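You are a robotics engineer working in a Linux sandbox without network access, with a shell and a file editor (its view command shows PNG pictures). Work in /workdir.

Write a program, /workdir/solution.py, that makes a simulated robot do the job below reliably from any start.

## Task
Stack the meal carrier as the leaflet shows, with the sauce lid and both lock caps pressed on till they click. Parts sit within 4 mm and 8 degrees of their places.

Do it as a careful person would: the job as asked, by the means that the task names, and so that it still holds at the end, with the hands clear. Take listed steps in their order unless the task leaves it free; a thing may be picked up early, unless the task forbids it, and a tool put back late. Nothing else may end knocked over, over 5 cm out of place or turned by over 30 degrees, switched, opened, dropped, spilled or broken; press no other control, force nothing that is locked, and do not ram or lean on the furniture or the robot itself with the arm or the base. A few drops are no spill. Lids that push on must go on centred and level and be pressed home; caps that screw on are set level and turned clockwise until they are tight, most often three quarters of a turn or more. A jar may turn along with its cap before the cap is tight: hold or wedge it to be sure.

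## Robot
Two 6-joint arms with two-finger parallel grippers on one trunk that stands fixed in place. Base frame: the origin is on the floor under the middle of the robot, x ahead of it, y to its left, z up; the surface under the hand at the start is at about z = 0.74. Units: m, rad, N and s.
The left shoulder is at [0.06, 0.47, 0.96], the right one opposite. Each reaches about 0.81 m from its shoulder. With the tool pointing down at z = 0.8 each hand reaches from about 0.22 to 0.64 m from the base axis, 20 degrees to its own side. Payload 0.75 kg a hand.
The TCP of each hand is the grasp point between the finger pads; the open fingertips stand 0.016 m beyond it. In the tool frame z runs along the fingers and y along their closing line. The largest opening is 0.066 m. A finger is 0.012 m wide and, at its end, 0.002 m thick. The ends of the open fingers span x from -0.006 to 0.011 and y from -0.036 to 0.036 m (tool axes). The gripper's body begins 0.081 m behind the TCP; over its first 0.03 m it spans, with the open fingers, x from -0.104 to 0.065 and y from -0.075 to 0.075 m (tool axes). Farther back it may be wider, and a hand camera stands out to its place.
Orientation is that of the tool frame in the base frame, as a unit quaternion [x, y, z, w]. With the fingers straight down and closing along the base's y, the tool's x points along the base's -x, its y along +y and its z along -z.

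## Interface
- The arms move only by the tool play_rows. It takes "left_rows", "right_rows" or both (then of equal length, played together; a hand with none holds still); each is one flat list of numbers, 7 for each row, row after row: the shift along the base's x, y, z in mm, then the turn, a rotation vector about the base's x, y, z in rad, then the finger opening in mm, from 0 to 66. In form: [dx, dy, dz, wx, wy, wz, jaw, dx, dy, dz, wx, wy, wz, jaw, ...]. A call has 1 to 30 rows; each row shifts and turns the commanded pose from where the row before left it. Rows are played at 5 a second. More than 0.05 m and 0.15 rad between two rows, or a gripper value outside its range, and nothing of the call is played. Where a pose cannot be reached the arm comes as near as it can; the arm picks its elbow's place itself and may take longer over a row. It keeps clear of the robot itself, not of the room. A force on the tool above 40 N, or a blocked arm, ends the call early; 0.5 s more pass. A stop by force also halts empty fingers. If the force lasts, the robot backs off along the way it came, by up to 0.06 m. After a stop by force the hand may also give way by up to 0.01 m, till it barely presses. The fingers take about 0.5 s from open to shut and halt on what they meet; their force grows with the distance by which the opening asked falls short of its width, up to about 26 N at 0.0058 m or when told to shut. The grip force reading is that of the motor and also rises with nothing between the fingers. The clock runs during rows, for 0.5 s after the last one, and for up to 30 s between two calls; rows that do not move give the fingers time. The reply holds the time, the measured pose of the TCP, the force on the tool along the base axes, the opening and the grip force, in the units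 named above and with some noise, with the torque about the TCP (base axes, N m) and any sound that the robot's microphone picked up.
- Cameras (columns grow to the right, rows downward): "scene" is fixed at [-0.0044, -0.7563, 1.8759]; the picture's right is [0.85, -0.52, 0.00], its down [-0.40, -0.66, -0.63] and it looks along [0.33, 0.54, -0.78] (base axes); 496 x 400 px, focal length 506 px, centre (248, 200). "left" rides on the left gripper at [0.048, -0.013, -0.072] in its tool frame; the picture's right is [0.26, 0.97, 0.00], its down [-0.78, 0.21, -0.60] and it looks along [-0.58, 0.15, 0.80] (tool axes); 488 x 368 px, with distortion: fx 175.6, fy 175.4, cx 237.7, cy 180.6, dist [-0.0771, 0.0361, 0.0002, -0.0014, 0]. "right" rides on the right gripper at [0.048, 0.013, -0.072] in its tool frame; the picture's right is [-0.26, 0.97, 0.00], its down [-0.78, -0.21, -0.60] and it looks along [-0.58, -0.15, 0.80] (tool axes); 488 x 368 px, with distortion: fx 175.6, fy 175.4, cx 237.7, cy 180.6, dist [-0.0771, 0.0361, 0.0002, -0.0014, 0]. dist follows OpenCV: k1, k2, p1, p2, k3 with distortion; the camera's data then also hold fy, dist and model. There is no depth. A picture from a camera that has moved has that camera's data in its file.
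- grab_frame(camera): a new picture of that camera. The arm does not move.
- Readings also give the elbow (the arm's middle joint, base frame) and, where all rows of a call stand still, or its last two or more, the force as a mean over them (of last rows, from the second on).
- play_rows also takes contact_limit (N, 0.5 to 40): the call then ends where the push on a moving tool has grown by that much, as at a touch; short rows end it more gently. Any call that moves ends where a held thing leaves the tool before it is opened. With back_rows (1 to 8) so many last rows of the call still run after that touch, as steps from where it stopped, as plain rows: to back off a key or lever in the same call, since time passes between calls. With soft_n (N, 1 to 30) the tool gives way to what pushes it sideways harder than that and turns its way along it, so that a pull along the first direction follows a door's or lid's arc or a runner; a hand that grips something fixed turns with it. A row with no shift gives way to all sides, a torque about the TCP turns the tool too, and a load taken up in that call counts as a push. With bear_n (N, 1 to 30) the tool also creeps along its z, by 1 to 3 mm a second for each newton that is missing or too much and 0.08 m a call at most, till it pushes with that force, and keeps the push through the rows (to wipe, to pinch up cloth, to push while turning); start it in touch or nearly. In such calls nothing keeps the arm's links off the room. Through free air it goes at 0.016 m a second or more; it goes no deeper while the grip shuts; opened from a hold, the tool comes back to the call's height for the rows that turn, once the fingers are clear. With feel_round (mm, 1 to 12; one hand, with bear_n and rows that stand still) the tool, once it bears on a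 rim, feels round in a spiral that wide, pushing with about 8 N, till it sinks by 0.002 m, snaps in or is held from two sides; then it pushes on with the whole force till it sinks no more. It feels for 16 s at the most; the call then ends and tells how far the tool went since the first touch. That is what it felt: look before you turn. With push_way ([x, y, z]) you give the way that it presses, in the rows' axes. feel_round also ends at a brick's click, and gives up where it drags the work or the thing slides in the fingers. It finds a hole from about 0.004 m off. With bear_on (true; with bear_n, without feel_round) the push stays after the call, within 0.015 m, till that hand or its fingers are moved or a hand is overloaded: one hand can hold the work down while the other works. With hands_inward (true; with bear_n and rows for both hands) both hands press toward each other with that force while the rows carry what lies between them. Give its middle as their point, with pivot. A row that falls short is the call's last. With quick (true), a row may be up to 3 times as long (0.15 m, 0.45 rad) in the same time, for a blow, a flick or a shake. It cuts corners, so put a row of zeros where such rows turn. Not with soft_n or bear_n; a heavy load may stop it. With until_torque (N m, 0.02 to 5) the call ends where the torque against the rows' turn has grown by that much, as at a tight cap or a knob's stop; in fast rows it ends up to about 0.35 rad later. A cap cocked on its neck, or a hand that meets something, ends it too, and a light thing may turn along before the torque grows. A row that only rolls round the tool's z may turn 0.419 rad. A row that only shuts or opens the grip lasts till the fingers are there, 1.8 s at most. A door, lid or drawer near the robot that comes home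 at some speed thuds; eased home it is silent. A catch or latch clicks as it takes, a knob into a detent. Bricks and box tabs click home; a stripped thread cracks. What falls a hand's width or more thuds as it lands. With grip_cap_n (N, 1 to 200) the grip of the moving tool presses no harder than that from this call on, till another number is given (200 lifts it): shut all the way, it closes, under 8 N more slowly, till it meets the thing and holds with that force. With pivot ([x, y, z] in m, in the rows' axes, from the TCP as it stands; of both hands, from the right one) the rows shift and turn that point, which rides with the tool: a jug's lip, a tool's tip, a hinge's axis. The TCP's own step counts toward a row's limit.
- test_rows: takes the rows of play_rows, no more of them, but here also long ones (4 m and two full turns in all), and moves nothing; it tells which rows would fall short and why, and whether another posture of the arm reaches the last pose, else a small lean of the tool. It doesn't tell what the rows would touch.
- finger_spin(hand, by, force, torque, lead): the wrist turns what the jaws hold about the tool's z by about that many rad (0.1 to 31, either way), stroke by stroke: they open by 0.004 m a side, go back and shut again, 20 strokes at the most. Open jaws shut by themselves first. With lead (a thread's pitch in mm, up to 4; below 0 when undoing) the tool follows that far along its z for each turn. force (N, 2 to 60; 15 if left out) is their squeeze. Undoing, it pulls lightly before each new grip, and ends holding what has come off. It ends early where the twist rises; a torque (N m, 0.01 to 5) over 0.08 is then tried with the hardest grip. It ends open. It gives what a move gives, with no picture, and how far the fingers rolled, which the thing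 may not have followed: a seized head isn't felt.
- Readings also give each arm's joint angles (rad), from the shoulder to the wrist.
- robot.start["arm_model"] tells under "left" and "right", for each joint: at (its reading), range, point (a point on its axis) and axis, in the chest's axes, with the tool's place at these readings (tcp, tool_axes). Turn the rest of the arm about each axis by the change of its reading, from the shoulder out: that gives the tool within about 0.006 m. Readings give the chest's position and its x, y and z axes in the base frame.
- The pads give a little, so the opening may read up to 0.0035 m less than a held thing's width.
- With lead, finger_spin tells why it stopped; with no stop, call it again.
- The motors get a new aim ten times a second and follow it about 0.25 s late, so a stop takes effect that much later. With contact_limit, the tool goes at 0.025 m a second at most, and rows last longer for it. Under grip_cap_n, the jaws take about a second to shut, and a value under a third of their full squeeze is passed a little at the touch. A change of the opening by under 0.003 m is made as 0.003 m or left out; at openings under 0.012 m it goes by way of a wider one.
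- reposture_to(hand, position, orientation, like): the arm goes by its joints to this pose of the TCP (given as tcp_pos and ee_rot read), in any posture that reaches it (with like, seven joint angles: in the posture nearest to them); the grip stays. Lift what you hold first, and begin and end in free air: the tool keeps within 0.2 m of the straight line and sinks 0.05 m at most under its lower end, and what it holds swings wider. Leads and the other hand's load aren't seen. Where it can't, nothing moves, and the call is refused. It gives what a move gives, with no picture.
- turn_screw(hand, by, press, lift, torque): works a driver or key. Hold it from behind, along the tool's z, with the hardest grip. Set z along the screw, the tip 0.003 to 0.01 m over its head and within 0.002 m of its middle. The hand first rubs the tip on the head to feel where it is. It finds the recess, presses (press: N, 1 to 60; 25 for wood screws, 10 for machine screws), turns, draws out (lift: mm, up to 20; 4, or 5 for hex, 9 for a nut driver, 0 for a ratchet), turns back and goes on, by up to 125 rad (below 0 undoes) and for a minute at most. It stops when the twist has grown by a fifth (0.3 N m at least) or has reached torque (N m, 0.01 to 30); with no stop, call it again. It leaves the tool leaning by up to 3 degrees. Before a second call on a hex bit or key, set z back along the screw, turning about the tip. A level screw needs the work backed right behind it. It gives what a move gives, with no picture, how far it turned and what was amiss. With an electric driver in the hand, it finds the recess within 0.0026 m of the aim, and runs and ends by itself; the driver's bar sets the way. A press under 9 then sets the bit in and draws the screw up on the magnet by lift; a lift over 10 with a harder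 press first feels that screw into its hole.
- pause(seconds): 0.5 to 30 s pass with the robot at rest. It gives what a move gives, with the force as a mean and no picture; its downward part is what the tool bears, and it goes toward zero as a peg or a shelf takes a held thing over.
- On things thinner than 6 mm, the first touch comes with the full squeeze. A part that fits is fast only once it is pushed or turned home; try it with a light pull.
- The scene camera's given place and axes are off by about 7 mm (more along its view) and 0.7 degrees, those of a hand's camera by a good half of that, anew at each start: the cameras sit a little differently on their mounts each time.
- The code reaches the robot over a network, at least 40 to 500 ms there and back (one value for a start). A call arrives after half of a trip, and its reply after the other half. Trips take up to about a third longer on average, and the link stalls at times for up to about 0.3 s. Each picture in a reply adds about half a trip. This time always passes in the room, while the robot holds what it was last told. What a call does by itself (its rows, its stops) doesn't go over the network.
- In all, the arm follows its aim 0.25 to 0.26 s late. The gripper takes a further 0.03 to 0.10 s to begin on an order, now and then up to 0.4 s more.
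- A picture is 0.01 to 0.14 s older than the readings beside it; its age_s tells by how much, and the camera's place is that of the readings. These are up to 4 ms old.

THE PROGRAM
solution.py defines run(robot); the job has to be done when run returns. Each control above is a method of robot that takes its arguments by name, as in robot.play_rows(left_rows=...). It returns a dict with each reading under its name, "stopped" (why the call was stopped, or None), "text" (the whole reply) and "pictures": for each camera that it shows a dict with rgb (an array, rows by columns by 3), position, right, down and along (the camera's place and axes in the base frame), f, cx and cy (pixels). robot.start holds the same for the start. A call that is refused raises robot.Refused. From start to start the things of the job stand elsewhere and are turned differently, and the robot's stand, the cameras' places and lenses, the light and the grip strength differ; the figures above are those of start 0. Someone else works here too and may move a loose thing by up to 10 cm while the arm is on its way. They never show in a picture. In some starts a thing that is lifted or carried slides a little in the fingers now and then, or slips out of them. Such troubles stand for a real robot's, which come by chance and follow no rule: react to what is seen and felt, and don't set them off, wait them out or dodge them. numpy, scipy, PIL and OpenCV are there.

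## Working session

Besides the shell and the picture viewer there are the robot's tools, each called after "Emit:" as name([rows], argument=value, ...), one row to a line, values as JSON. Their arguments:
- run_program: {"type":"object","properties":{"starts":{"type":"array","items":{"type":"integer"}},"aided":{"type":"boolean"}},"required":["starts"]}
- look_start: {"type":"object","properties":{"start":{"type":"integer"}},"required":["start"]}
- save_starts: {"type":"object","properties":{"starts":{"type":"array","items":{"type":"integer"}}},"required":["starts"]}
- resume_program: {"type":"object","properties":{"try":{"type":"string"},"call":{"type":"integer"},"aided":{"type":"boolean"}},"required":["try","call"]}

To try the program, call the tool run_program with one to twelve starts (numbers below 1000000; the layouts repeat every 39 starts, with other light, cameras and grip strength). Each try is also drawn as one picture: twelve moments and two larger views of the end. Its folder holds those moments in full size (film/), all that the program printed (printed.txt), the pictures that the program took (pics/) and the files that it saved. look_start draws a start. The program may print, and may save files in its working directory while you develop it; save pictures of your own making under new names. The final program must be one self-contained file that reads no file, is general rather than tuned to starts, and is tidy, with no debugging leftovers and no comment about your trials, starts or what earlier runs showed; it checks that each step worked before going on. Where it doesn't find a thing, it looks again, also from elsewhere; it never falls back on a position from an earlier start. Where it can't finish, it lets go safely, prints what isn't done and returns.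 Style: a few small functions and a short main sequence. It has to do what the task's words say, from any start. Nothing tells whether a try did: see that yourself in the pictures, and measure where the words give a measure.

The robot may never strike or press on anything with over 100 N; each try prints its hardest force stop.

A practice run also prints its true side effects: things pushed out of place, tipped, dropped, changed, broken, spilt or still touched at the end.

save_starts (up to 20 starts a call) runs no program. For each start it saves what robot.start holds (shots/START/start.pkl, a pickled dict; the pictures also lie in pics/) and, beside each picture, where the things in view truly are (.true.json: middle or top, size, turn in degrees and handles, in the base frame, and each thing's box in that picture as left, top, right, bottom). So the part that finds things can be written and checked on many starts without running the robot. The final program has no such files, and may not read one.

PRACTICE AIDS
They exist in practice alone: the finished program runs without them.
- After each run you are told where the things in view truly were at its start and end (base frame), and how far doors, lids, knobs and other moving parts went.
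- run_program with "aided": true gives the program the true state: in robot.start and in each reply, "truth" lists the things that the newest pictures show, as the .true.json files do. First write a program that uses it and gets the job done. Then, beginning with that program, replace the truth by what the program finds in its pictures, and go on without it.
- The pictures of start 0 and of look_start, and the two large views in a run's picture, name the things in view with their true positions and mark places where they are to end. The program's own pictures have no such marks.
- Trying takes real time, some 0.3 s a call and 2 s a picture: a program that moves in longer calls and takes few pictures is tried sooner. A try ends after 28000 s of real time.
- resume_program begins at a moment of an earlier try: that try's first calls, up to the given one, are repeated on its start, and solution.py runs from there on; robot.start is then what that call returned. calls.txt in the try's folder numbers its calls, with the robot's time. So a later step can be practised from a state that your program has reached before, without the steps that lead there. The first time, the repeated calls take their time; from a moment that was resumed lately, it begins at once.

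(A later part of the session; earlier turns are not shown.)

```bash
cd /workdir; awk '/STACK lock cap/{f=1} f' runs/028_start22/log.txt | sed -e 's/moved \[[^]]*\] //' -e 's/  */ /g' | cut -c1-170 | head -76
```

```text
 443 800.1 STACK lock cap
 443 800.1 pick lock cap right tilt 25
 446 809.3 look r q0.47 w41 lock cap err[-3.1 -6.7 0.5] y0.0 t0/0 true[415 -88] foot740 | q0.57 frame err[-1.8 -5.1 -0.7] y-1.0 t0/0 true[330 8] foot740
 448 812.6 look r q0.57 w43 lock cap err[-2.8 -6.9 0.4] y0.0 t0/0 true[415 -88] foot740 | q0.61 frame err[-1.8 -5.1 -0.7] y-1.0 t0/0 true[330 8] foot740
 450 815.0 look r q0.57 w39 lock cap err[-2.7 -6.9 0.4] y0.0 t0/0 true[415 -88] foot740 | q0.54 frame err[-1.8 -5.1 -0.7] y-1.0 t0/0 true[330 8] foot740
 451 816.7 home [0.7 0.0 1.5] [0.0 0.0 0.3]
 452 818.3 width 17.9
 454 820.2 look r q0.57 w16 lock cap err[-2.2 -6.8 -0.7] y0.0 t1/0 true[416 -88] foot782 | q0.44 frame err[-1.8 -5.1 -0.7] y-1.0 t0/0 true[330 8] foot740
 456 825.3 look l q0.30 w16 lock cap err[-2.8 -6.2 -0.2] y0.0 t1/0 true[417 -88] foot784 | q0.40 frame err[-1.7 -5.1 -0.7] y-1.1 t0/0 true[330 8] foot740
 460 836.5 look r q0.66 w15 lock cap err[-3.4 -5.7 -2.8] y0.0 t1/1 true[398 35] foot959 | q0.55 frame err[-1.7 -5.2 -0.7] y-1.1 t0/0 true[330 8] foot740
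 461 836.5 look l q0.37 w29 lock cap err[-2.7 -5.7 -0.6] y0.0 t2/1 true[398 35] foot959 | q0.43 frame err[-1.7 -5.1 -0.7] y-1.0 t0/0 true[330 8] foot740
 464 840.6 look r q0.66 w17 lock cap err[-1.6 -6.0 -0.2] y0.0 t0/3 true[396 33] foot938 | unseen frame err[-2.0 -5.3 -0.7] y-1.1 t0/0 true[330 8] foot740
 465 840.6 look l q0.46 w27 lock cap err[-1.7 -6.0 -0.2] y0.0 t1/3 true[396 33] foot938 | q0.45 frame err[-1.9 -5.3 -0.7] y-1.1 t0/0 true[330 8] foot740
 466 843.0 home [-0.4 0.1 2.2] [0.1 -0.3 0.0]
 468 846.7 press 2 [-0.0 0.7 -1.3] [-0.2 0.0 0.0]
 469 846.7 look r q0.63 w15 lock cap err[-1.4 -5.4 -0.3] y0.0 t0/2 true[396 33] foot926 | unseen frame err[-2.3 -5.5 -0.7] y-1.1 t0/0 true[330 8] foot740
 470 846.7 look l q0.31 w27 lock cap err[-1.4 -5.4 -0.2] y0.0 t0/2 true[396 33] foot926 | q0.44 frame err[-2.3 -5.5 -0.7] y-1.1 t0/0 true[330 8] foot740
 471 850.1 press 7 [-0.7 0.3 -0.8] [-0.7 -1.0 0.6]
 472 852.3 * play_rows stopped: None heard: snap 
 472 852.3 press 10 [-0.9 0.1 -0.1] [-0.9 -1.1 0.7]
 473 854.4 press 0 [-0.1 0.3 -0.1] [-0.0 -0.2 0.1]
 473 854.4 release
 476 857.9 look r q0.43 w40 lock cap err[-2.2 -5.1 0.2] y0.0 t0/0 true[396 33] foot925 | q0.53 frame err[-2.2 -4.4 -0.7] y-0.1 t0/0 true[330 7] foot740
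 477 857.9 look l q0.40 w37 lock cap err[-2.1 -5.2 0.2] y0.0 t0/0 true[396 33] foot925 | q0.48 frame err[-2.2 -4.5 -0.7] y-0.1 t0/0 true[330 7] foot740
 477 857.9 STACK lock cap
 477 857.9 pick lock cap right tilt 0
 480 869.4 look r q0.65 w40 lock cap err[-3.2 -6.8 -8.4] y0.0 t0/0 true[410 -378] foot749 | unseen frame err[-2.3 -4.5 -0.7] y-0.1 t0/0 true[330 7] foot740
 482 872.9 look r q0.41 w50 lock cap err[-3.1 -6.8 -8.4] y0.0 t0/0 true[410 -378] foot749 | unseen frame err[-2.3 -4.5 -0.7] y-0.1 t0/0 true[330 7] foot740
 484 875.5 look r q0.31 w52 lock cap err[-3.1 -6.8 -8.4] y0.0 t0/0 true[410 -378] foot749 | unseen frame err[-2.3 -4.5 -0.7] y-0.1 t0/0 true[330 7] foot740
 485 877.1 home [-0.5 0.3 -1.5] [0.2 -0.3 0.1]
 486 878.6 width 17.6
 488 880.5 look r q0.69 w27 lock cap err[-1.5 -5.8 -4.6] y0.0 t9/1 true[413 -376] foot789 | unseen frame err[-2.3 -4.5 -0.7] y-0.1 t0/0 true[330 7] foot740
 490 885.2 look l unseen lock cap err[-1.5 -5.6 -4.6] y0.0 t9/1 true[414 -376] foot790 | q0.46 frame err[-2.1 -4.7 -0.7] y-0.0 t0/0 true[330 7] foot740
 493 892.3 look r q0.54 w26 lock cap err[-7.5 -3.9 -6.6] y0.0 t1/11 true[268 -18] foot961 | q0.26 frame err[-2.2 -4.7 -0.7] y-0.0 t0/0 true[330 7] foot740
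 494 892.3 look l q0.15 w25 lock cap err[-7.4 -4.1 -6.6] y0.0 t1/11 true[268 -18] foot961 | q0.48 frame err[-2.1 -4.9 -0.7] y0.1 t0/0 true[330 7] foot740
 497 896.5 look r q0.47 w27 lock cap err[-7.5 -4.1 -5.7] y0.0 t0/12 true[269 -21] foot946 | unseen frame err[-2.2 -4.9 -0.7] y0.0 t0/0 true[330 7] foot740
 498 896.5 look l q0.12 w25 lock cap err[-7.4 -4.2 -5.7] y0.0 t0/12 true[269 -21] foot946 | q0.50 frame err[-2.0 -5.0 -0.7] y0.0 t0/0 true[330 7] foot740
 501 901.0 home [0.1 -0.2 1.9] [0.0 -0.1 0.0]
 503 905.4 press 2 [-1.4 -0.7 -4.9] [-0.5 0.2 -0.1]
 504 905.4 look r q0.45 w27 lock cap err[-8.1 -3.7 -6.0] y0.0 t0/13 true[271 -19] foot933 | unseen frame err[-1.9 -4.9 -0.7] y-0.1 t0/0 true[330 7] foot740
 505 905.4 look l q0.13 w25 lock cap err[-8.1 -3.8 -6.0] y0.0 t0/13 true[271 -19] foot933 | q0.49 frame err[-1.9 -4.9 -0.7] y-0.0 t0/0 true[330 7] foot740
 507 909.1 look r q0.49 w27 lock cap err[-8.0 -3.5 -6.4] y0.0 t0/13 true[271 -20] foot948 | unseen frame err[-1.9 -4.9 -0.7] y-0.0 t0/0 true[330 7] foot740
 508 909.1 look l q0.18 w25 lock cap err[-8.1 -3.6 -7.4] y0.0 t0/13 true[271 -20] foot948 | q0.48 frame err[-2.0 -5.0 -0.7] y0.0 t0/0 true[330 7] foot740
 511 913.8 home [-0.4 -0.2 -0.4] [-0.2 0.0 -0.1]
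 513 917.8 press 2 [-0.4 -0.2 -4.2] [-0.3 0.1 -0.0]
 514 917.8 look r q0.45 w27 lock cap err[-7.9 -3.3 -6.7] y0.0 t1/14 true[270 -20] foot933 | unseen frame err[-2.0 -4.8 -0.7] y-0.1 t0/0 true[330 7] foot740
 515 917.8 look l q0.09 w25 lock cap err[-7.9 -3.3 -6.7] y0.0 t1/14 true[270 -20] foot933 | q0.53 frame err[-2.1 -4.8 -0.7] y0.0 t0/0 true[330 7] foot740
 517 921.5 look r q0.50 w27 lock cap err[-8.5 -3.7 -6.9] y0.0 t1/13 true[270 -19] foot947 | unseen frame err[-2.2 -4.9 -0.7] y0.0 t0/0 true[330 7] foot740
 518 921.5 look l q0.11 w25 lock cap err[-8.3 -3.8 -7.0] y0.0 t1/13 true[270 -19] foot947 | q0.52 frame err[-2.0 -5.0 -0.7] y0.1 t0/0 true[330 7] foot740
 520 925.0 home [-0.0 -0.3 -0.6] [0.3 0.2 -0.2]
 522 929.5 press 2 [0.9 0.0 -3.9] [-0.3 0.1 0.0]
 523 929.5 look r q0.43 w24 lock cap err[-8.4 -3.9 -6.8] y0.0 t0/13 true[270 -19] foot933 | unseen frame err[-1.9 -4.8 -0.7] y-0.1 t0/0 true[330 7] foot740
 524 929.5 look l q0.13 w25 lock cap err[-8.2 -4.1 -6.8] y0.0 t0/13 true[270 -19] foot933 | q0.53 frame err[-1.7 -5.0 -0.7] y0.1 t0/0 true[330 7] foot740
 526 933.2 look r q0.54 w24 lock cap err[-8.1 -3.4 -7.5] y0.0 t1/12 true[272 -21] foot944 | unseen frame err[-1.8 -5.0 -0.7] y0.0 t0/0 true[330 7] foot740
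 527 933.2 look l q0.09 w25 lock cap err[-8.0 -4.5 -7.5] y0.0 t1/12 true[272 -20] foot944 | q0.51 frame err[-1.7 -5.1 -0.7] y0.1 t0/0 true[330 7] foot740
 532 940.1 home [-0.2 0.7 0.2] [0.4 -0.4 0.3]
 534 943.9 press 2 [-0.4 -0.5 -3.6] [-0.4 0.2 0.0]
 535 943.9 look r q0.46 w27 lock cap err[-8.2 -3.6 -8.2] y0.0 t0/13 true[270 -19] foot933 | unseen frame err[-1.6 -4.9 -0.7] y-0.0 t0/0 true[330 7] foot740
 536 943.9 look l q0.13 w25 lock cap err[-8.2 -3.7 -8.2] y0.0 t0/13 true[270 -19] foot933 | q0.52 frame err[-1.5 -5.0 -0.7] y0.0 t0/0 true[330 7] foot740
 537 947.3 press 7 [-0.6 -0.4 -3.2] [-0.1 1.0 -0.6]
 538 949.4 press 10 [-1.9 -0.1 -3.1] [-0.2 1.3 -0.2]
 539 951.5 press 13 [-6.6 4.5 6.8] [1.2 1.4 -0.3]
 540 953.7 press 16 [-6.8 4.7 7.1] [1.4 1.7 -0.2]
 542 957.0 look r q0.14 w23 lock cap err[-12.0 -3.6 -9.3] y0.0 t1/41 true[274 -19] foot947 | unseen frame err[-1.6 -5.2 -0.7] y0.1 t0/0 true[330 7] foot740
 543 957.0 look l q0.21 w26 lock cap err[-12.1 -3.5 -9.3] y0.0 t1/41 true[274 -19] foot947 | q0.48 frame err[-1.7 -5.0 -0.7] y0.1 t0/0 true[330 7] foot740
 545 960.5 home [-0.3 -0.3 -0.2] [0.2 -0.1 0.1]
 547 964.4 press 2 [-1.3 1.8 0.2] [0.4 0.4 0.0]
 548 964.4 look r q0.43 w23 lock cap err[-7.4 -3.6 -8.8] y0.0 t21/41 true[275 -24] foot927 | unseen frame err[-1.4 -4.9 -0.7] y0.1 t0/0 true[330 7] foot740
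 549 964.4 look l q0.22 w19 lock cap err[-7.4 -3.6 -8.8] y0.0 t21/41 true[275 -24] foot927 | q0.46 frame err[-1.5 -4.8 -0.7] y0.1 t0/0 true[330 7] foot740
 550 967.9 press 7 [-8.7 4.7 0.3] [1.0 1.1 0.6]
 551 970.0 press 10 [-7.4 4.7 6.6] [0.3 -1.3 2.0]
 552 972.1 press 13 [-7.4 5.5 8.0] [0.4 -1.4 2.1]
 553 974.2 press 16 [-7.3 5.9 8.2] [0.2 -1.9 2.3]
 553 974.2 !! lock cap: it does not go in
 556 980.5 look r q0.44 w24 lock cap err[-4.7 -9.1 -7.6] y0.0 t2/51 true[327 -212] foot785 | unseen frame err[-1.5 -4.8 -0.7] y0.1 t0/0 true[330 7] foot740
 558 985.9 press 1 [1.0 0.5 0.5] [-0.1 -0.1 0.2]
```

```bash
cd /workdir; ls; wc -l src/*; cat build.sh; ls runs 2>/dev/null | tail -20
```

```text
build.sh
data
dev
old
pics
runs
shots
solution.py
src
start0
tab.py
tab2.py
tab3.py
v
view.py
  157 src/1_geometry.py
  158 src/2_shapes.py
  295 src/3_vision.py
  190 src/4_arm.py
  234 src/5_world.py
  167 src/6_planner.py
  263 src/7_job.py
  275 src/8_task.py
 1739 total
#!/bin/sh
cd /workdir
if [ "$1" = final ]; then cat src/[0-9]_*.py > solution.py; else cat src/[0-9]_*.py dev/tail.py > solution.py; fi
python -c "import solution"
026_start93
026_start95
027_start103
027_start113
027_start12
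027_start14
027_start16
027_start2
027_start8
027_start88
027_start9
028_start113
028_start18
028_start19
028_start20
028_start21
028_start22
028_start23
028_start24
028_start8
```

```bash
cd /workdir; cat src/1_geometry.py src/2_shapes.py
```

```text
"""Stack the meal carrier as its leaflet shows.

The parts are found by laying their known outlines over the pictures of the two hand cameras.
One Kalman filter holds the places of the parts together with the arms' own errors, so every
picture also calibrates the arm that took it. Poses are 4 x 4 matrices, in metres.
"""
import contextlib
import functools
from collections import namedtuple

import cv2
import numpy as np
from scipy.linalg import block_diag
from scipy.sparse.csgraph import dijkstra
from scipy.spatial import ConvexHull, cKDTree
from scipy.spatial.transform import Rotation

MM = 0.001
DEG = np.pi / 180
TABLE = 0.74
DICE = np.random.default_rng(0)


# ---------------------------------------------------------------- poses

def pose(position=(0, 0, 0), turn=(0, 0, 0)):
    """Poses from positions and rotation vectors; both may be arrays."""
    position, turn = np.broadcast_arrays(np.asarray(position, float), np.asarray(turn, float))
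    T = np.zeros(turn.shape[:-1] + (4, 4))
    T[..., :3, :3] = Rotation.from_rotvec(turn.reshape(-1, 3).copy()).as_matrix().reshape(turn.shape + (3,))
    T[..., :3, 3], T[..., 3, 3] = position, 1
    return T


def about(axis, angle):
    """Turns about one axis (0, 1 or 2)."""
    i, j = (axis + 1) % 3, (axis + 2) % 3
    T = np.zeros(np.shape(angle) + (4, 4))
    T[..., axis, axis] = T[..., 3, 3] = 1
    T[..., i, i] = T[..., j, j] = np.cos(angle)
    T[..., j, i], T[..., i, j] = np.sin(angle), -np.sin(angle)
    return T


def shift(x=0.0, y=0.0, z=0.0):
    T = np.zeros(np.broadcast(x, y, z).shape + (4, 4)) + np.eye(4)
    T[..., 0, 3], T[..., 1, 3], T[..., 2, 3] = x, y, z
    return T


def twist(step):
    """The pose for a small step: three angles, then three lengths."""
    return pose(step[..., 3:], step[..., :3])


def turn_of(T):
    return Rotation.from_matrix(T[..., :3, :3]).as_rotvec()


def yaw_of(T):
    return np.arctan2(T[..., 1, 0] - T[..., 0, 1], T[..., 0, 0] + T[..., 1, 1])


def tilt_of(T):
    return np.arccos(np.clip(T[..., 2, 2], -1, 1))


def carry(T, points):
    return points @ np.swapaxes(T[..., :3, :3], -1, -2) + T[..., None, :3, 3]


def adjoint(T):
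    """Takes steps in the frame T to steps in the frame that T is given in."""
    R = T[:3, :3]
    return np.block([[R, 0 * R], [np.cross(T[:3, 3], R.T).T, R]])


def size(vectors):
    return np.sqrt((vectors * vectors).sum(-1))


def unit(vectors):
    return vectors / (size(vectors)[..., None] + 1e-12)


def spread(low, high, step):
    return np.linspace(low, high, int(abs(high - low) / step) + 2)


def rim(radius, z, step):
    angle = spread(0, 2 * np.pi, step / max(radius, step))[:-1]
    return np.c_[radius * np.cos(angle), radius * np.sin(angle), z + 0 * angle]


inv = np.linalg.inv


# ---------------------------------------------------------------- solids

class Tube:
    """A tube, or with no bore a cylinder, along the z axis of `at`. Lengths are in mm."""

    def __init__(self, radius, bore, low, high, at=np.eye(4), step=4):
        self.radius, self.bore, self.low, self.high = np.array([radius, bore, low, high]) * MM
        self.back = inv(at)
        rings = [(r, z) for r in {radius, bore} - {0} for z in spread(low, high, step)]
        rings += [(r, z) for r in spread(bore, radius, step)[:-1] for z in (low, high)]
        self.skin = carry(at, np.vstack([rim(r, z, step) for r, z in rings]) * MM)

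    def hides(self, points, eye, margin=0.4 * MM):
        """Which of the points this solid, shrunk by the margin, hides from the eye."""
        start = carry(self.back, points)
        ray = carry(self.back, eye[None]) - start + 1e-9
        flat = (ray[:, :2] ** 2).sum(1)
        middle = -(start[:, :2] * ray[:, :2]).sum(1) / flat
        miss = ((start[:, :2] + middle[:, None] * ray[:, :2]) ** 2).sum(1)
        outer, inner = (np.sqrt(np.maximum(r * r - miss, 0) / flat)
                        for r in (self.radius - margin, self.bore and self.bore + margin))
        low, high = ((z - start[:, 2]) / ray[:, 2] for z in (self.low + margin, self.high - margin))
        enter = np.maximum(np.minimum(low, high), np.maximum(middle - outer, 0))
        leave = np.minimum(np.maximum(low, high), np.minimum(middle + outer, 1))
        return (enter < leave) & ((enter < middle - inner) | (leave > middle + inner))


class Block:
    """The convex solid round some corners, given in mm."""

    def __init__(self, corners, step=4):
        hull = ConvexHull(np.array(corners) * MM)
        self.planes = np.unique(hull.equations.round(9), axis=0)
        skin = []
        for a, b, c in hull.points[hull.simplices]:
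            n = int(max(size(a - b), size(b - c), size(c - a)) / (step * MM)) + 1
            i, j = np.tril_indices(n + 1)
            skin.append(a + np.outer(i / n, b - a) + np.outer(j / n, c - b))
        skin = np.vstack(skin)
        self.skin = skin[np.unique((skin / (step * MM)).round(), axis=0, return_index=True)[1]]

    def hides(self, points, eye, margin=0.4 * MM):
        height = points @ self.planes[:, :3].T + self.planes[:, 3] + margin
        climb = (eye - points) @ self.planes[:, :3].T + 1e-12
        cross = -height / climb
        return np.where(climb < 0, cross, 0).max(1).clip(0) < np.where(climb > 0, cross, 1).min(1).clip(None, 1)


class Moved:
    """A solid at another pose."""

    def __init__(self, solid, T):
        self.solid, self.back, self.skin = solid, inv(T), carry(T, solid.skin)

    def hides(self, points, eye):
        return self.solid.hides(carry(self.back, points), carry(self.back, eye[None])[0])


def corners(xs, ys, zs):
    return [(x, y, z) for x in xs for y in ys for z in zs]


# ---------------------------------------------------------------- the parts' shapes

class Shape:
    """Solids, edges to look for and spots of known colour, in mm from the middle of the foot."""

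    def __init__(self, turns=0):
        self.turns = turns    # in how many turns about z it looks the same; 0 if it is round
        self.yaws = (0, 2 * np.pi / max(turns, 1))
        self.solids, self.edges, self.spots = [], np.zeros((0, 9)), np.zeros((0, 4))
        self.skin = np.zeros((0, 3))

    def solid(self, *solids):
        self.solids += solids
        self.skin = np.vstack([self.skin] + [solid.skin for solid in solids])
        return self

    def near(self, points, eye):
        """Whether any line from these points to the eye comes near the shape."""
        low, high = self.skin[::7].min(0), self.skin[::7].max(0)
        off = size(np.cross((low + high) / 2 - eye, unit(points - eye)))
        return (off < size(high - low) / 2 + 0.005).any()

    def edge(self, points, tangents, step, weight, radius=0):
        """Rows of point, tangent, spacing, weight and, on a cylinder's axis, the way to its outline."""
        rows = np.c_[points * MM, tangents, np.tile([step * MM, weight, radius * MM], (len(points), 1))]
        self.edges = np.vstack([self.edges, rows])
        return self

    def circle(self, radius, z, weight=1.0, x=0):
        step = np.sqrt(radius) * 0.7
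        points = rim(radius, z, step)
        return self.edge(points + [x, 0, 0], np.cross([0, 0, 1], points) / radius, step, weight)

    def line(self, *path, weight=1.0, radius=0):
        for a, b in zip(np.array(path, float), np.array(path[1:], float)):
            n = int(np.sqrt(size(b - a)) * 1.5)
            points = a + np.outer(np.arange(0.5, n) / n, b - a)
            for side in {radius, -radius}:
                self.edge(points, np.tile(unit(b - a), (n, 1)), size(b - a) / n, weight, side)
        return self

    def tube(self, radius, bore, low, high, x=0, weight=1.0):
        self.solid(Tube(radius, bore, low, high, shift(x * MM)))
        return self.line((x, 0, low), (x, 0, high), weight=weight, radius=radius) if weight else self

    def include(self, other, T):
        """Add another shape at the pose T; the first colour that comes is kept."""
        edges = np.c_[carry(T, other.edges[:, :3]), other.edges[:, 3:6] @ T[:3, :3].T, other.edges[:, 6:]]
        self.edges = np.vstack([self.edges, edges])
        if not len(self.spots):
            self.spots = np.c_[carry(T, other.spots[:, :3]), other.spots[:, 3]]
        self.solid(*(Moved(solid, T) for solid in other.solids))

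    def paint(self, colour, points):
        rows = np.c_[np.array(points) * MM, np.full(len(points), list(COLOURS).index(colour))]
        self.spots = np.vstack([self.spots, rows])
        return self


def pot_shape(colour=None):
    pot = Shape(2 if colour else 0).tube(57.4, 55.2, 0, 54.8).tube(55.2, 0, 0, 3, weight=0)
    pot.circle(57.4, 54.8).circle(55.2, 54.8).circle(57.4, 0).circle(55.2, 3, 0.3)
    if colour:
        pot.paint(colour, np.vstack([rim(57.6, 15, 20), rim(57.6, 30, 20)]))
        for x in (-71, 71):
            pot.tube(12.5, 5, 38.5, 50.4, x).circle(12.5, 50.4, x=x).circle(7, 50.4, x=x).circle(12.5, 38.5, x=x)
    if colour == "blue":
        pot.solid(*(Block(corners((-5, 5), (47.5 * s, 55 * s), (3, 44))) for s in (-1, 1)))
    if colour == "yellow":
        pot.tube(25.4, 22, 3, 9.4, weight=0).circle(25.4, 9.4, 0.5)
    return pot


def lid_shape():
    lid = Shape().tube(58.6, 51.4, 14, 16, weight=0).tube(53, 50.5, 0, 14, weight=0).tube(51, 0, 0, 2, weight=0)
    lid.circle(58.6, 15.8).circle(51.4, 16).circle(49.4, 2, 0.5)
    return lid.tube(8.6, 0, 2, 15.6).circle(8.4, 15.5).circle(8.6, 2).paint("black", rim(5, 15.6, 5))


def frame_shape():
    frame = Shape(2).tube(61, 0, 0, 5, weight=0).solid(Block(corners((-83, 83), (-12, 12), (0, 5))))
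    frame.circle(61, 4.8).circle(61, 0, 0.5)
    for s in (-1, 1):
        frame.tube(3.9, 0, 5, 197, 71 * s, 0).circle(3, 198, x=71 * s)
        frame.line(*[(71 * s, 0, z) for z in (5, 110, 160, 197)], radius=3.9)
        frame.line((60 * s, 12, 4.8), (83.3 * s, 12, 4.8), (83.3 * s, -12, 4.8), (60 * s, -12, 4.8))
    return frame


def handle_shape():
    handle = Shape(2).solid(Block(corners((-62, 62), (-11.2, 11.2), (0, 7))),
                            Tube(8.8, 0, -37, 37, shift(z=0.0352) @ about(1, 90 * DEG)))
    handle.line((-35, 0, 35.2), (35, 0, 35.2), radius=8.8).paint("wood", corners(range(-30, 31, 6), [0], [44]))
    for s in (-1, 1):
        handle.solid(Block(corners((35 * s, 38 * s), (-8, 8), (7, 40))))
        handle.tube(12, 5, 0, 8, 71 * s, 0).circle(12, 8, x=71 * s).circle(6.6, 8, x=71 * s).circle(12, 0, x=71 * s)
        handle.line((-62, 11.3 * s, 7), (62, 11.3 * s, 7)).line((-62, 11.2 * s, 0), (62, 11.2 * s, 0))
    return handle


def puck_shape(radius, height, colour):
    puck = Shape().tube(radius, 0, 0, height).circle(radius, height).circle(radius, 0)
    return puck.paint(colour, np.vstack([rim(radius * 0.3, height, 5), rim(radius * 0.65, height, 5)]))


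def cap_shape():
    cap = Shape().tube(9.7, 0, 0, 19).tube(7.6, 0, 19, 21, weight=0)
    cap.circle(9.7, 19, 0.7).circle(7.6, 21, 0.5).circle(9.7, 0).circle(4.4, 0, 2)
    return cap.paint("black", np.vstack([rim(4, 21, 6), rim(9.8, 10, 8)]))


def divider_shape():
    divider = Shape(2).solid(Block(corners((-53.5, 53.5), (-1.6, 1.6), (0, 34))))
    for y in (-1.6, 1.6):
        divider.line((-53.5, y, 0), (-53.5, y, 34), (53.5, y, 34), (53.5, y, 0), (-53.5, y, 0))
    return divider


def board_shape():
    board = Shape(1).solid(Block(corners((-75, 75), (-80, 80), (0, 9))))
    board.solid(*(Block(corners((x - 7, x + 7), (y - 3, y + 3), (9, 23))) for x in (-40, 40) for y in (45, 55)))
    for z, weight in ((0, 0.5), (9, 1)):
        board.line((-75, -80, z), (75, -80, z), (75, 80, z), (-75, 80, z), (-75, -80, z), weight=weight)
    return board


def leaflet_shape():
    face = [(-210, -96, 2), (210, -96, 2), (210, 53, 265), (-210, 53, 265)]
    leaflet = Shape(1).solid(Block(face + corners((-210, 210), (-92,), (0,)) + corners((-210, 210), (57,), (263,)), 8))
    leaflet.solid(Block(corners((-210, 210), (-90, 96), (0,)) + corners((-210, 210), (54,), (250,)), 10))
    leaflet.yaws = (-120 * DEG, -60 * DEG)    # it faces the robot
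    marks = [(x, -97 + 149 * t, 2 + 263 * t) for x in range(-190, 191, 38) for t in (0.05, 0.95)]
    return leaflet.line(*face, face[0]).paint("white", marks)


# Mean and spread of brightness, red and blue, as logarithms against the table's colour. Yellow pales in glare.
COLOURS = {"black": [((-0.9, 0, 0.1), (0.42, 0.1, 0.11))],
           "blue": [((-0.4, -0.3, 0.48), (0.6, 0.17, 0.2))],
           "yellow": [((-0.1, 0.1, -0.8), (0.5, 0.15, 0.3)), ((0.35, -0.02, -0.45), (0.25, 0.1, 0.14))],
           "red": [((-0.5, 0.65, 0), (0.6, 0.25, 0.15))],
           "green": [((-0.2, -0.58, -0.3), (0.5, 0.17, 0.15))],
           "wood": [((-0.25, 0.24, -0.13), (0.35, 0.09, 0.1))],
           "white": [((0.42, -0.09, 0.16), (0.22, 0.07, 0.08))]}

FINGER = [corners((0, 8), (0, 2), (16,)) + corners((19,), (3, 23), (-38,)) + corners((-25, 19), (5, 25), (-56,)),
          corners((19, 27), (4, 25), (-43, -54)) + corners((19,), (4, 25), (-37, -58)),
          corners((-19, 19), (5, 25), (-56, -76))]
GRIPPER = [corners((-17, 17), (-75, 75), (-75, -98)), corners((-104, 0), (-21, 21), (-81, -130)),
           corners((20, 66), (-35, 35), (-62, -110)), corners((-33, 33), (-36, 36), (-98, -215))]


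@functools.cache
def hand_shape(opening, whole=True):
    """A gripper in its tool frame, or just its fingers, at an opening in whole mm."""
    fingers = [Block((np.array(hull) + [0, opening / 2, 0]) * [1, side, 1], 5) for hull in FINGER for side in (-1, 1)]
    return Shape().solid(*fingers, *(Block(hull, 8) for hull in GRIPPER if whole))
```

```bash
cd /workdir; cat src/3_vision.py
```

```text
# ---------------------------------------------------------------- what is known of the places

class Belief:
    """The joint covariance of all that is estimated; each body owns a slot in it."""

    def __init__(self):
        self.cov, self.bodies = np.zeros((0, 0)), []

    def enrol(self, body, sigma):
        self.bodies.append(body)
        self.cov = block_diag(self.cov, np.diag(np.square(sigma)))
        return slice(len(self.cov) - len(sigma), len(self.cov))

    def dismiss(self, body):
        """Forget the body that was enrolled last."""
        self.bodies.remove(body)
        self.cov = self.cov[:body.slot.start, :body.slot.start]

    def fade(self, slot, keep, cov):
        """Keep only a share of what ties this slot to the others, and add fresh doubt."""
        self.cov[slot] *= keep
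        self.cov[:, slot] *= keep
        self.cov[slot, slot] += cov

    def learn(self, jacobian, prior, step, posterior):
        """Take in that some quantity was measured to lie `step` from where it was expected."""
        gain = self.cov @ jacobian.T @ inv(prior)
        self.cov -= gain @ (prior - posterior) @ gain.T
        self.cov = (self.cov + self.cov.T) / 2
        for body in self.bodies:
            body.correct(gain[body.slot] @ step)


def doubt(tilt, yaw, side, height):
    """Standard deviations of a pose, from degrees and mm."""
    return np.array([tilt * DEG, tilt * DEG, yaw * DEG, side * MM, side * MM, height * MM])


class Body:
    """Something rigid whose pose is estimated relative to its parent (None: the table)."""

    def __init__(self, belief, local, sigma, parent=None):
        self.belief, self.local, self.parent = belief, local, parent
        self.slot = belief.enrol(self, sigma)

    def pose(self):
        return self.parent.pose() @ self.local if self.parent else self.local

    def jacobian(self):
        J = self.parent.jacobian() if self.parent else np.zeros((6, len(self.belief.cov)))
        J[:, self.slot] = adjoint(self.pose())
        return J

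    def correct(self, step):
        self.local = self.local @ twist(step)

    def reset(self, T, sigma, parent=None, frame=np.eye(4)):
        """Start afresh at the pose T, with doubts that hold in a frame of the body."""
        self.parent, self.local = parent, inv(parent.pose()) @ T if parent else T
        self.loosen(sigma, frame, keep=0)

    def loosen(self, sigma, frame=np.eye(4), keep=1):
        root = adjoint(frame) * sigma
        self.belief.fade(self.slot, keep, root @ root.T)


# ---------------------------------------------------------------- pictures

def blur(image, sigma):
    return cv2.GaussianBlur(image, (0, 0), sigma)


def sample(image, pixels):
    flat = pixels.reshape(-1, pixels.shape[-2], 2).astype(np.float32)
    values = cv2.remap(image, flat, None, cv2.INTER_LINEAR, borderMode=cv2.BORDER_CONSTANT)
    return values.reshape(pixels.shape[:-1] + image.shape[2:])


def edge_field(image):
    """For each pixel, how clear an edge it is and which way it faces (as a doubled angle)."""
    dx, dy = (cv2.Sobel(image, -1, *order, scale=1 / 8) for order in ((1, 0), (0, 1)))
    xx, xy, yy = (cv2.transform(a * b, np.ones((1, 3))) for a, b in ((dx, dx), (dx, dy), (dy, dy)))
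    return np.dstack([xx - yy, 2 * xy]) / (blur(xx + yy, 1.5) + 2)[..., None]


def likeness(tones, mean, width):
    return np.exp(-0.5 * cv2.transform(((tones - np.float32(mean)) / np.float32(width)) ** 2, np.ones((1, 3))))


def doubled(normals):
    x, y = normals[..., 0], normals[..., 1]
    return np.stack([x * x - y * y, 2 * x * y], -1)


Match = namedtuple("Match", "step cov quality weight tint")


class View:
    """One picture of a hand camera, and the means to hold shapes against it."""

    def __init__(self, arm, picture, screens=()):
        self.arm, self.q, self.opening, self.screens = arm, arm.q, round(arm.width / MM), list(screens)
        self.focal = np.array([picture["f"], picture["fy"]])
        self.centre = np.array([picture["cx"], picture["cy"]]) - 0.5
        self.lens = np.array(picture["dist"])
        self.rgb = picture["rgb"]
        self.image = blur(100 * np.sqrt(self.rgb / np.float32(255) + 0.02), 0.5)
        self.place()

    def place(self):
        """Work out where the camera was, what its fingers leave free, and the colours."""
        self.pose = self.arm.camera_at(self.q)
        self.free = self.free_pixels()
        field = edge_field(self.image) * self.free[..., None]
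        self.fields = {sigma: blur(field, sigma) * sigma / 2 for sigma in (1.5, 3)}
        table = self.pixels(carry(inv(self.pose), TABLE_POINTS))
        logs = np.log(self.rgb / np.float32(255) + 0.04)
        seen = sample(self.free, table) > 0.99
        logs = logs - np.median(sample(logs, table)[seen] if seen.sum() > 20 else logs[self.free > 0], axis=0)
        tones = cv2.transform(logs, np.array([[0.3, 0.5, 0.2], [1, -1, 0], [0, -1, 1]]))
        self.colours = [np.uint8(255 * self.free * np.max([likeness(tones, *shade) for shade in shades], axis=0))
                        for shades in COLOURS.values()]

    def free_pixels(self):
        rows, columns = self.rgb.shape[:2]
        grid = np.stack(np.meshgrid(np.arange(1.5, columns, 4), np.arange(1.5, rows, 4)), -1)
        rays = cv2.undistortPoints((grid.reshape(-1, 1, 2) - self.centre) / self.focal, np.eye(3), self.lens)
        mount = self.arm.camera.local
        ends = carry(mount, np.c_[rays[:, 0], np.ones(len(rays))])
        hidden = sum(solid.hides(ends, mount[:3, 3], -1.2 * MM) for solid in hand_shape(self.opening, False).solids)
        free = cv2.resize((hidden == 0).astype(np.float32).reshape(grid.shape[:2]), (columns, rows), interpolation=0)
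        return cv2.erode(free, np.ones((5, 5)), borderValue=0)

    def pixels(self, points):
        """Project points given in the camera's frame; those behind it land outside the picture."""
        depth = np.maximum(points[..., 2], 1e-3)
        x, y = points[..., 0] / depth, points[..., 1] / depth
        square = np.minimum(x * x + y * y, 5)
        k1, k2, p1, p2 = self.lens[:4]
        gain = 1 + square * (k1 + k2 * square) + 2 * (p1 * y + p2 * x).clip(-0.1, 0.1)
        return np.stack([x * gain + p2 * square, y * gain + p1 * square], -1) * self.focal + self.centre

    def trace(self, edges, T):
        """Edge points of a shape at the pose T in the camera: places, pixels, normals, weights."""
        points = carry(T, edges[:, :3])
        tangents = edges[:, 3:6] @ np.swapaxes(T[..., :3, :3], -1, -2)
        away = points - tangents * (points * tangents).sum(-1, keepdims=True)
        lean = (edges[:, 8] / size(away)).clip(-0.9, 0.9)[..., None]
        points = points + lean * (np.sqrt(1 - lean ** 2) * np.cross(tangents, away) - lean * away)
        pixels = self.pixels(points)
        along = self.pixels(points + tangents * 1e-4) - pixels
        weights = edges[:, 7] * np.minimum(size(along) * 1e4 * edges[:, 6] / 3, 1)
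        return points, pixels, unit(along[..., ::-1] * [1, -1]), weights

    def score(self, edges, spots, T, sigma):
        """How well the picture bears out edges and colours at each of the poses T."""
        _, pixels, normals, weights = self.trace(edges, T)
        total = ((sample(self.fields[sigma], pixels) * doubled(normals)).sum(-1) * weights).sum(-1)
        return total + self.colour_match(spots, T).sum(-1) * SPOT_WEIGHT

    def colour_match(self, spots, T):
        if not len(spots):
            return np.zeros(T.shape[:-2] + (0,))
        return sample(self.colours[int(spots[0, 3])], self.pixels(carry(T, spots[:, :3]))) / 255

    def nearest_edges(self, pixels, normals, reach):
        """For each pixel, how far along its normal the best edge lies, and how clear it is (0 to 1)."""
        steps = np.arange(-reach - 1, reach + 1.01, 0.5)
        across = pixels[:, None] + steps[:, None] * normals[:, None]
        along = normals[:, None, ::-1] * [1, -1]
        profiles = [sample(self.image, across + k * along) for k in (-1, 0, 1)]
        mean = sum(profiles) / 3
        slope = size(mean[:, 2:] - mean[:, :-2]) - 0.5 * size(profiles[2] - profiles[0])[:, 1:-1]
        before, here, after = slope[:, :-2], slope[:, 1:-1], slope[:, 2:]
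        offsets = steps[2:-2] + 0.25 * (before - after) / np.minimum(before - 2 * here + after, -1e-6)
        clear = np.where((here >= before) & (here > after) & (here > 0), here ** 2 / (here ** 2 + 6), 0)
        best = np.arange(len(pixels)), (clear * np.exp(-(steps[2:-2] / reach) ** 2)).argmax(1)
        return offsets[best].clip(-reach, reach), clear[best]

    def align(self, edges, T, prior, step):
        """Pull the shape onto the picture's edges: the step from T, its covariance, each point's support."""
        for reach in (4, 2.5, 1.5, 1.5):
            here = T @ twist(step)
            points, pixels, normals, weights = self.trace(edges, here)
            slack = np.hypot(1, self.focal[0] * SHAPE_ERROR / points[:, 2])
            variance = EDGE_VARIANCE * slack ** 2 * (1 + (SLIVER / weights.sum()) ** 2)
            moved = self.trace(edges, here @ twist(np.eye(6) * 1e-5))[1]
            J = ((moved - pixels) * normals).sum(-1).T * 1e5
            offsets, clear = self.nearest_edges(pixels, normals, reach)
            change = np.zeros(6)
            for _ in range(3):
                support = clear / (1 + ((offsets - J @ change) / (0.3 + 0.35 * reach) / slack) ** 2) ** 2
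                weighted = J.T * weights * support / variance
                posterior = inv(weighted @ J + inv(prior))
                change = posterior @ (weighted @ offsets - np.linalg.solve(prior, step))
            step = step + change
        return step, posterior, support * weights, weights

    def fit(self, edges, spots, T, prior):
        """The likeliest step from T within the prior, its covariance, and the share of edges borne out."""
        few = edges[::len(edges) // 100 + 1]
        steps = DICE.normal(size=(1500, 6))
        steps[0] = 0
        odds = (steps ** 2).sum(1)
        steps = steps @ np.linalg.cholesky(prior).T
        shifts = self.pixels(carry(T @ twist(steps[:40]), few[:, :3]))
        wander = np.median(size(shifts - shifts[0]))
        count = int(np.clip(12 * wander ** 2, 1, len(steps)))
        scores = self.score(few, spots, T @ twist(steps[:count]), 3 if wander > 4 else 1.5)
        results = []
        for i in np.argsort(0.2 * odds[:count] - scores)[:int(np.clip(wander * 1.5, 1, 10))]:
            step, posterior, support, weights = self.align(edges, T, prior, steps[i])
            colour = self.colour_match(spots, T @ twist(step))
            merit = support.sum() + SPOT_WEIGHT * colour.sum() - 0.5 * step @ np.linalg.solve(prior, step)
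            tint = min(1, (colour.sum() + 1) / (0.3 * len(colour) + 1))
            results.append((merit, step, posterior, support.sum() / weights.sum(), weights.sum(), tint))
        return Match(*max(results, key=lambda result: result[0])[1:])

    def covers(self, T):
        """Whether the place T lies in or near the picture."""
        return (abs(self.pixels((inv(self.pose) @ T)[:3, 3]) - self.centre) < self.centre + 60).all()

    def visible(self, shape, T, screens):
        """The edges and spots of a shape at T (in the world) that none of the screens (shape, pose) hides."""
        relative = inv(self.pose) @ T
        points = np.vstack([self.trace(shape.edges, relative)[0], carry(relative, shape.spots[:, :3])])
        shown = sample(self.free, self.pixels(points)) > 0.99
        for screen, S in screens if shown.any() else ():
            back = inv(S) @ self.pose
            local = carry(back, points)
            if screen.near(local[shown], back[:3, 3]):
                for solid in screen.solids:
                    shown &= ~solid.hides(local, back[:3, 3])
        return shape.edges[shown[:len(shape.edges)]], shape.spots[shown[len(shape.edges):]]


SPOT_WEIGHT = 1.0
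EDGE_VARIANCE = 0.7
SHAPE_ERROR = 0.5 * MM
SLIVER = 40     # an outline with less weight in sight than this is trusted less
TABLE_POINTS = np.array(corners(spread(0.22, 0.7, 0.02), spread(-0.55, 0.5, 0.02), [TABLE]))


class Chart:
    """Maps, seen from straight above, of the edges and colours that some views show at a given height."""
    CELL = 2.5 * MM

    def __init__(self, views, low=(0.17, -0.85), high=(0.95, 0.65)):
        self.views, self.levels = views, {}
        self.grid = np.dstack(np.meshgrid(*(np.arange(a, b, self.CELL) for a, b in zip(low, high)), [0.0]))

    def level(self, z, colour):
        """The map of a colour at the height z or, with no colour, the two maps of the edges."""
        z = round(z / 0.005) * 0.005
        if (z, colour) not in self.levels:
            total, count = 0, 0.25
            for view in self.views:
                points = carry(inv(view.pose), self.grid + [0, 0, z]).astype(np.float32)
                pixels = view.pixels(points).astype(np.float32)
                weight = cv2.erode(sample(view.free, pixels), None) * np.minimum(0.42 / size(points), 1) ** 4
                maps = (edge_field(sample(view.image, pixels)) if colour is None
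                        else sample(view.colours[colour], pixels)[..., None] / np.float32(255))
                total, count = total + maps * weight[..., None], count + weight
            self.levels[z, colour] = [np.pad(blur(layer / count, 1.2), 100) for layer in np.moveaxis(total, 2, 0)]
        return self.levels[z, colour]

    def scores(self, shape, T):
        """How well the shape fits, posed as T but shifted to each second cell."""
        edges = shape.edges[(abs(shape.edges[:, 5]) < 0.1) & (shape.edges[:, 8] == 0)]
        edges = edges[::len(edges) // 120 + 1]
        facing = -doubled(edges[:, 3:6] @ T[:3, :3].T) * edges[:, 7:8] / len(edges)
        terms = [(p, None, layer, w[layer]) for p, w in zip(carry(T, edges[:, :3]), facing) for layer in (0, 1)]
        terms += [(p, int(colour), 0, 0.6 / len(shape.spots))
                  for p, colour in zip(carry(T, shape.spots[:, :3]), shape.spots[:, 3])]
        rows, columns = self.grid.shape[:2]
        total = np.zeros(self.grid[::2, ::2].shape[:2], np.float32)
        for p, colour, layer, weight in terms:
            x, y = (p[:2] / self.CELL).round().astype(int) + 100
            total += np.float32(weight) * self.level(p[2], colour)[layer][y:y + rows:2, x:x + columns:2]
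        return total

    def candidates(self, shape, allowed, count, height):
        """The best upright poses of a shape on allowed cells."""
        step = max(0.007 / size(shape.edges[:, :2]).max(), 3 * DEG)
        yaws = spread(*shape.yaws, step)[:-1] if shape.turns else [0]
        scores = np.array([self.scores(shape, shift(z=height) @ about(2, yaw)) for yaw in yaws])
        cells = self.grid[::2, ::2]
        best = scores.max(0) * allowed(cells)
        for _ in range(count):
            i, j = np.unravel_index(best.argmax(), best.shape)
            if best[i, j] > 0.08:
                yield shift(*cells[i, j, :2], height) @ about(2, yaws[scores[:, i, j].argmax()])
            best[size(cells - cells[i, j]) < 0.025] = 0
```

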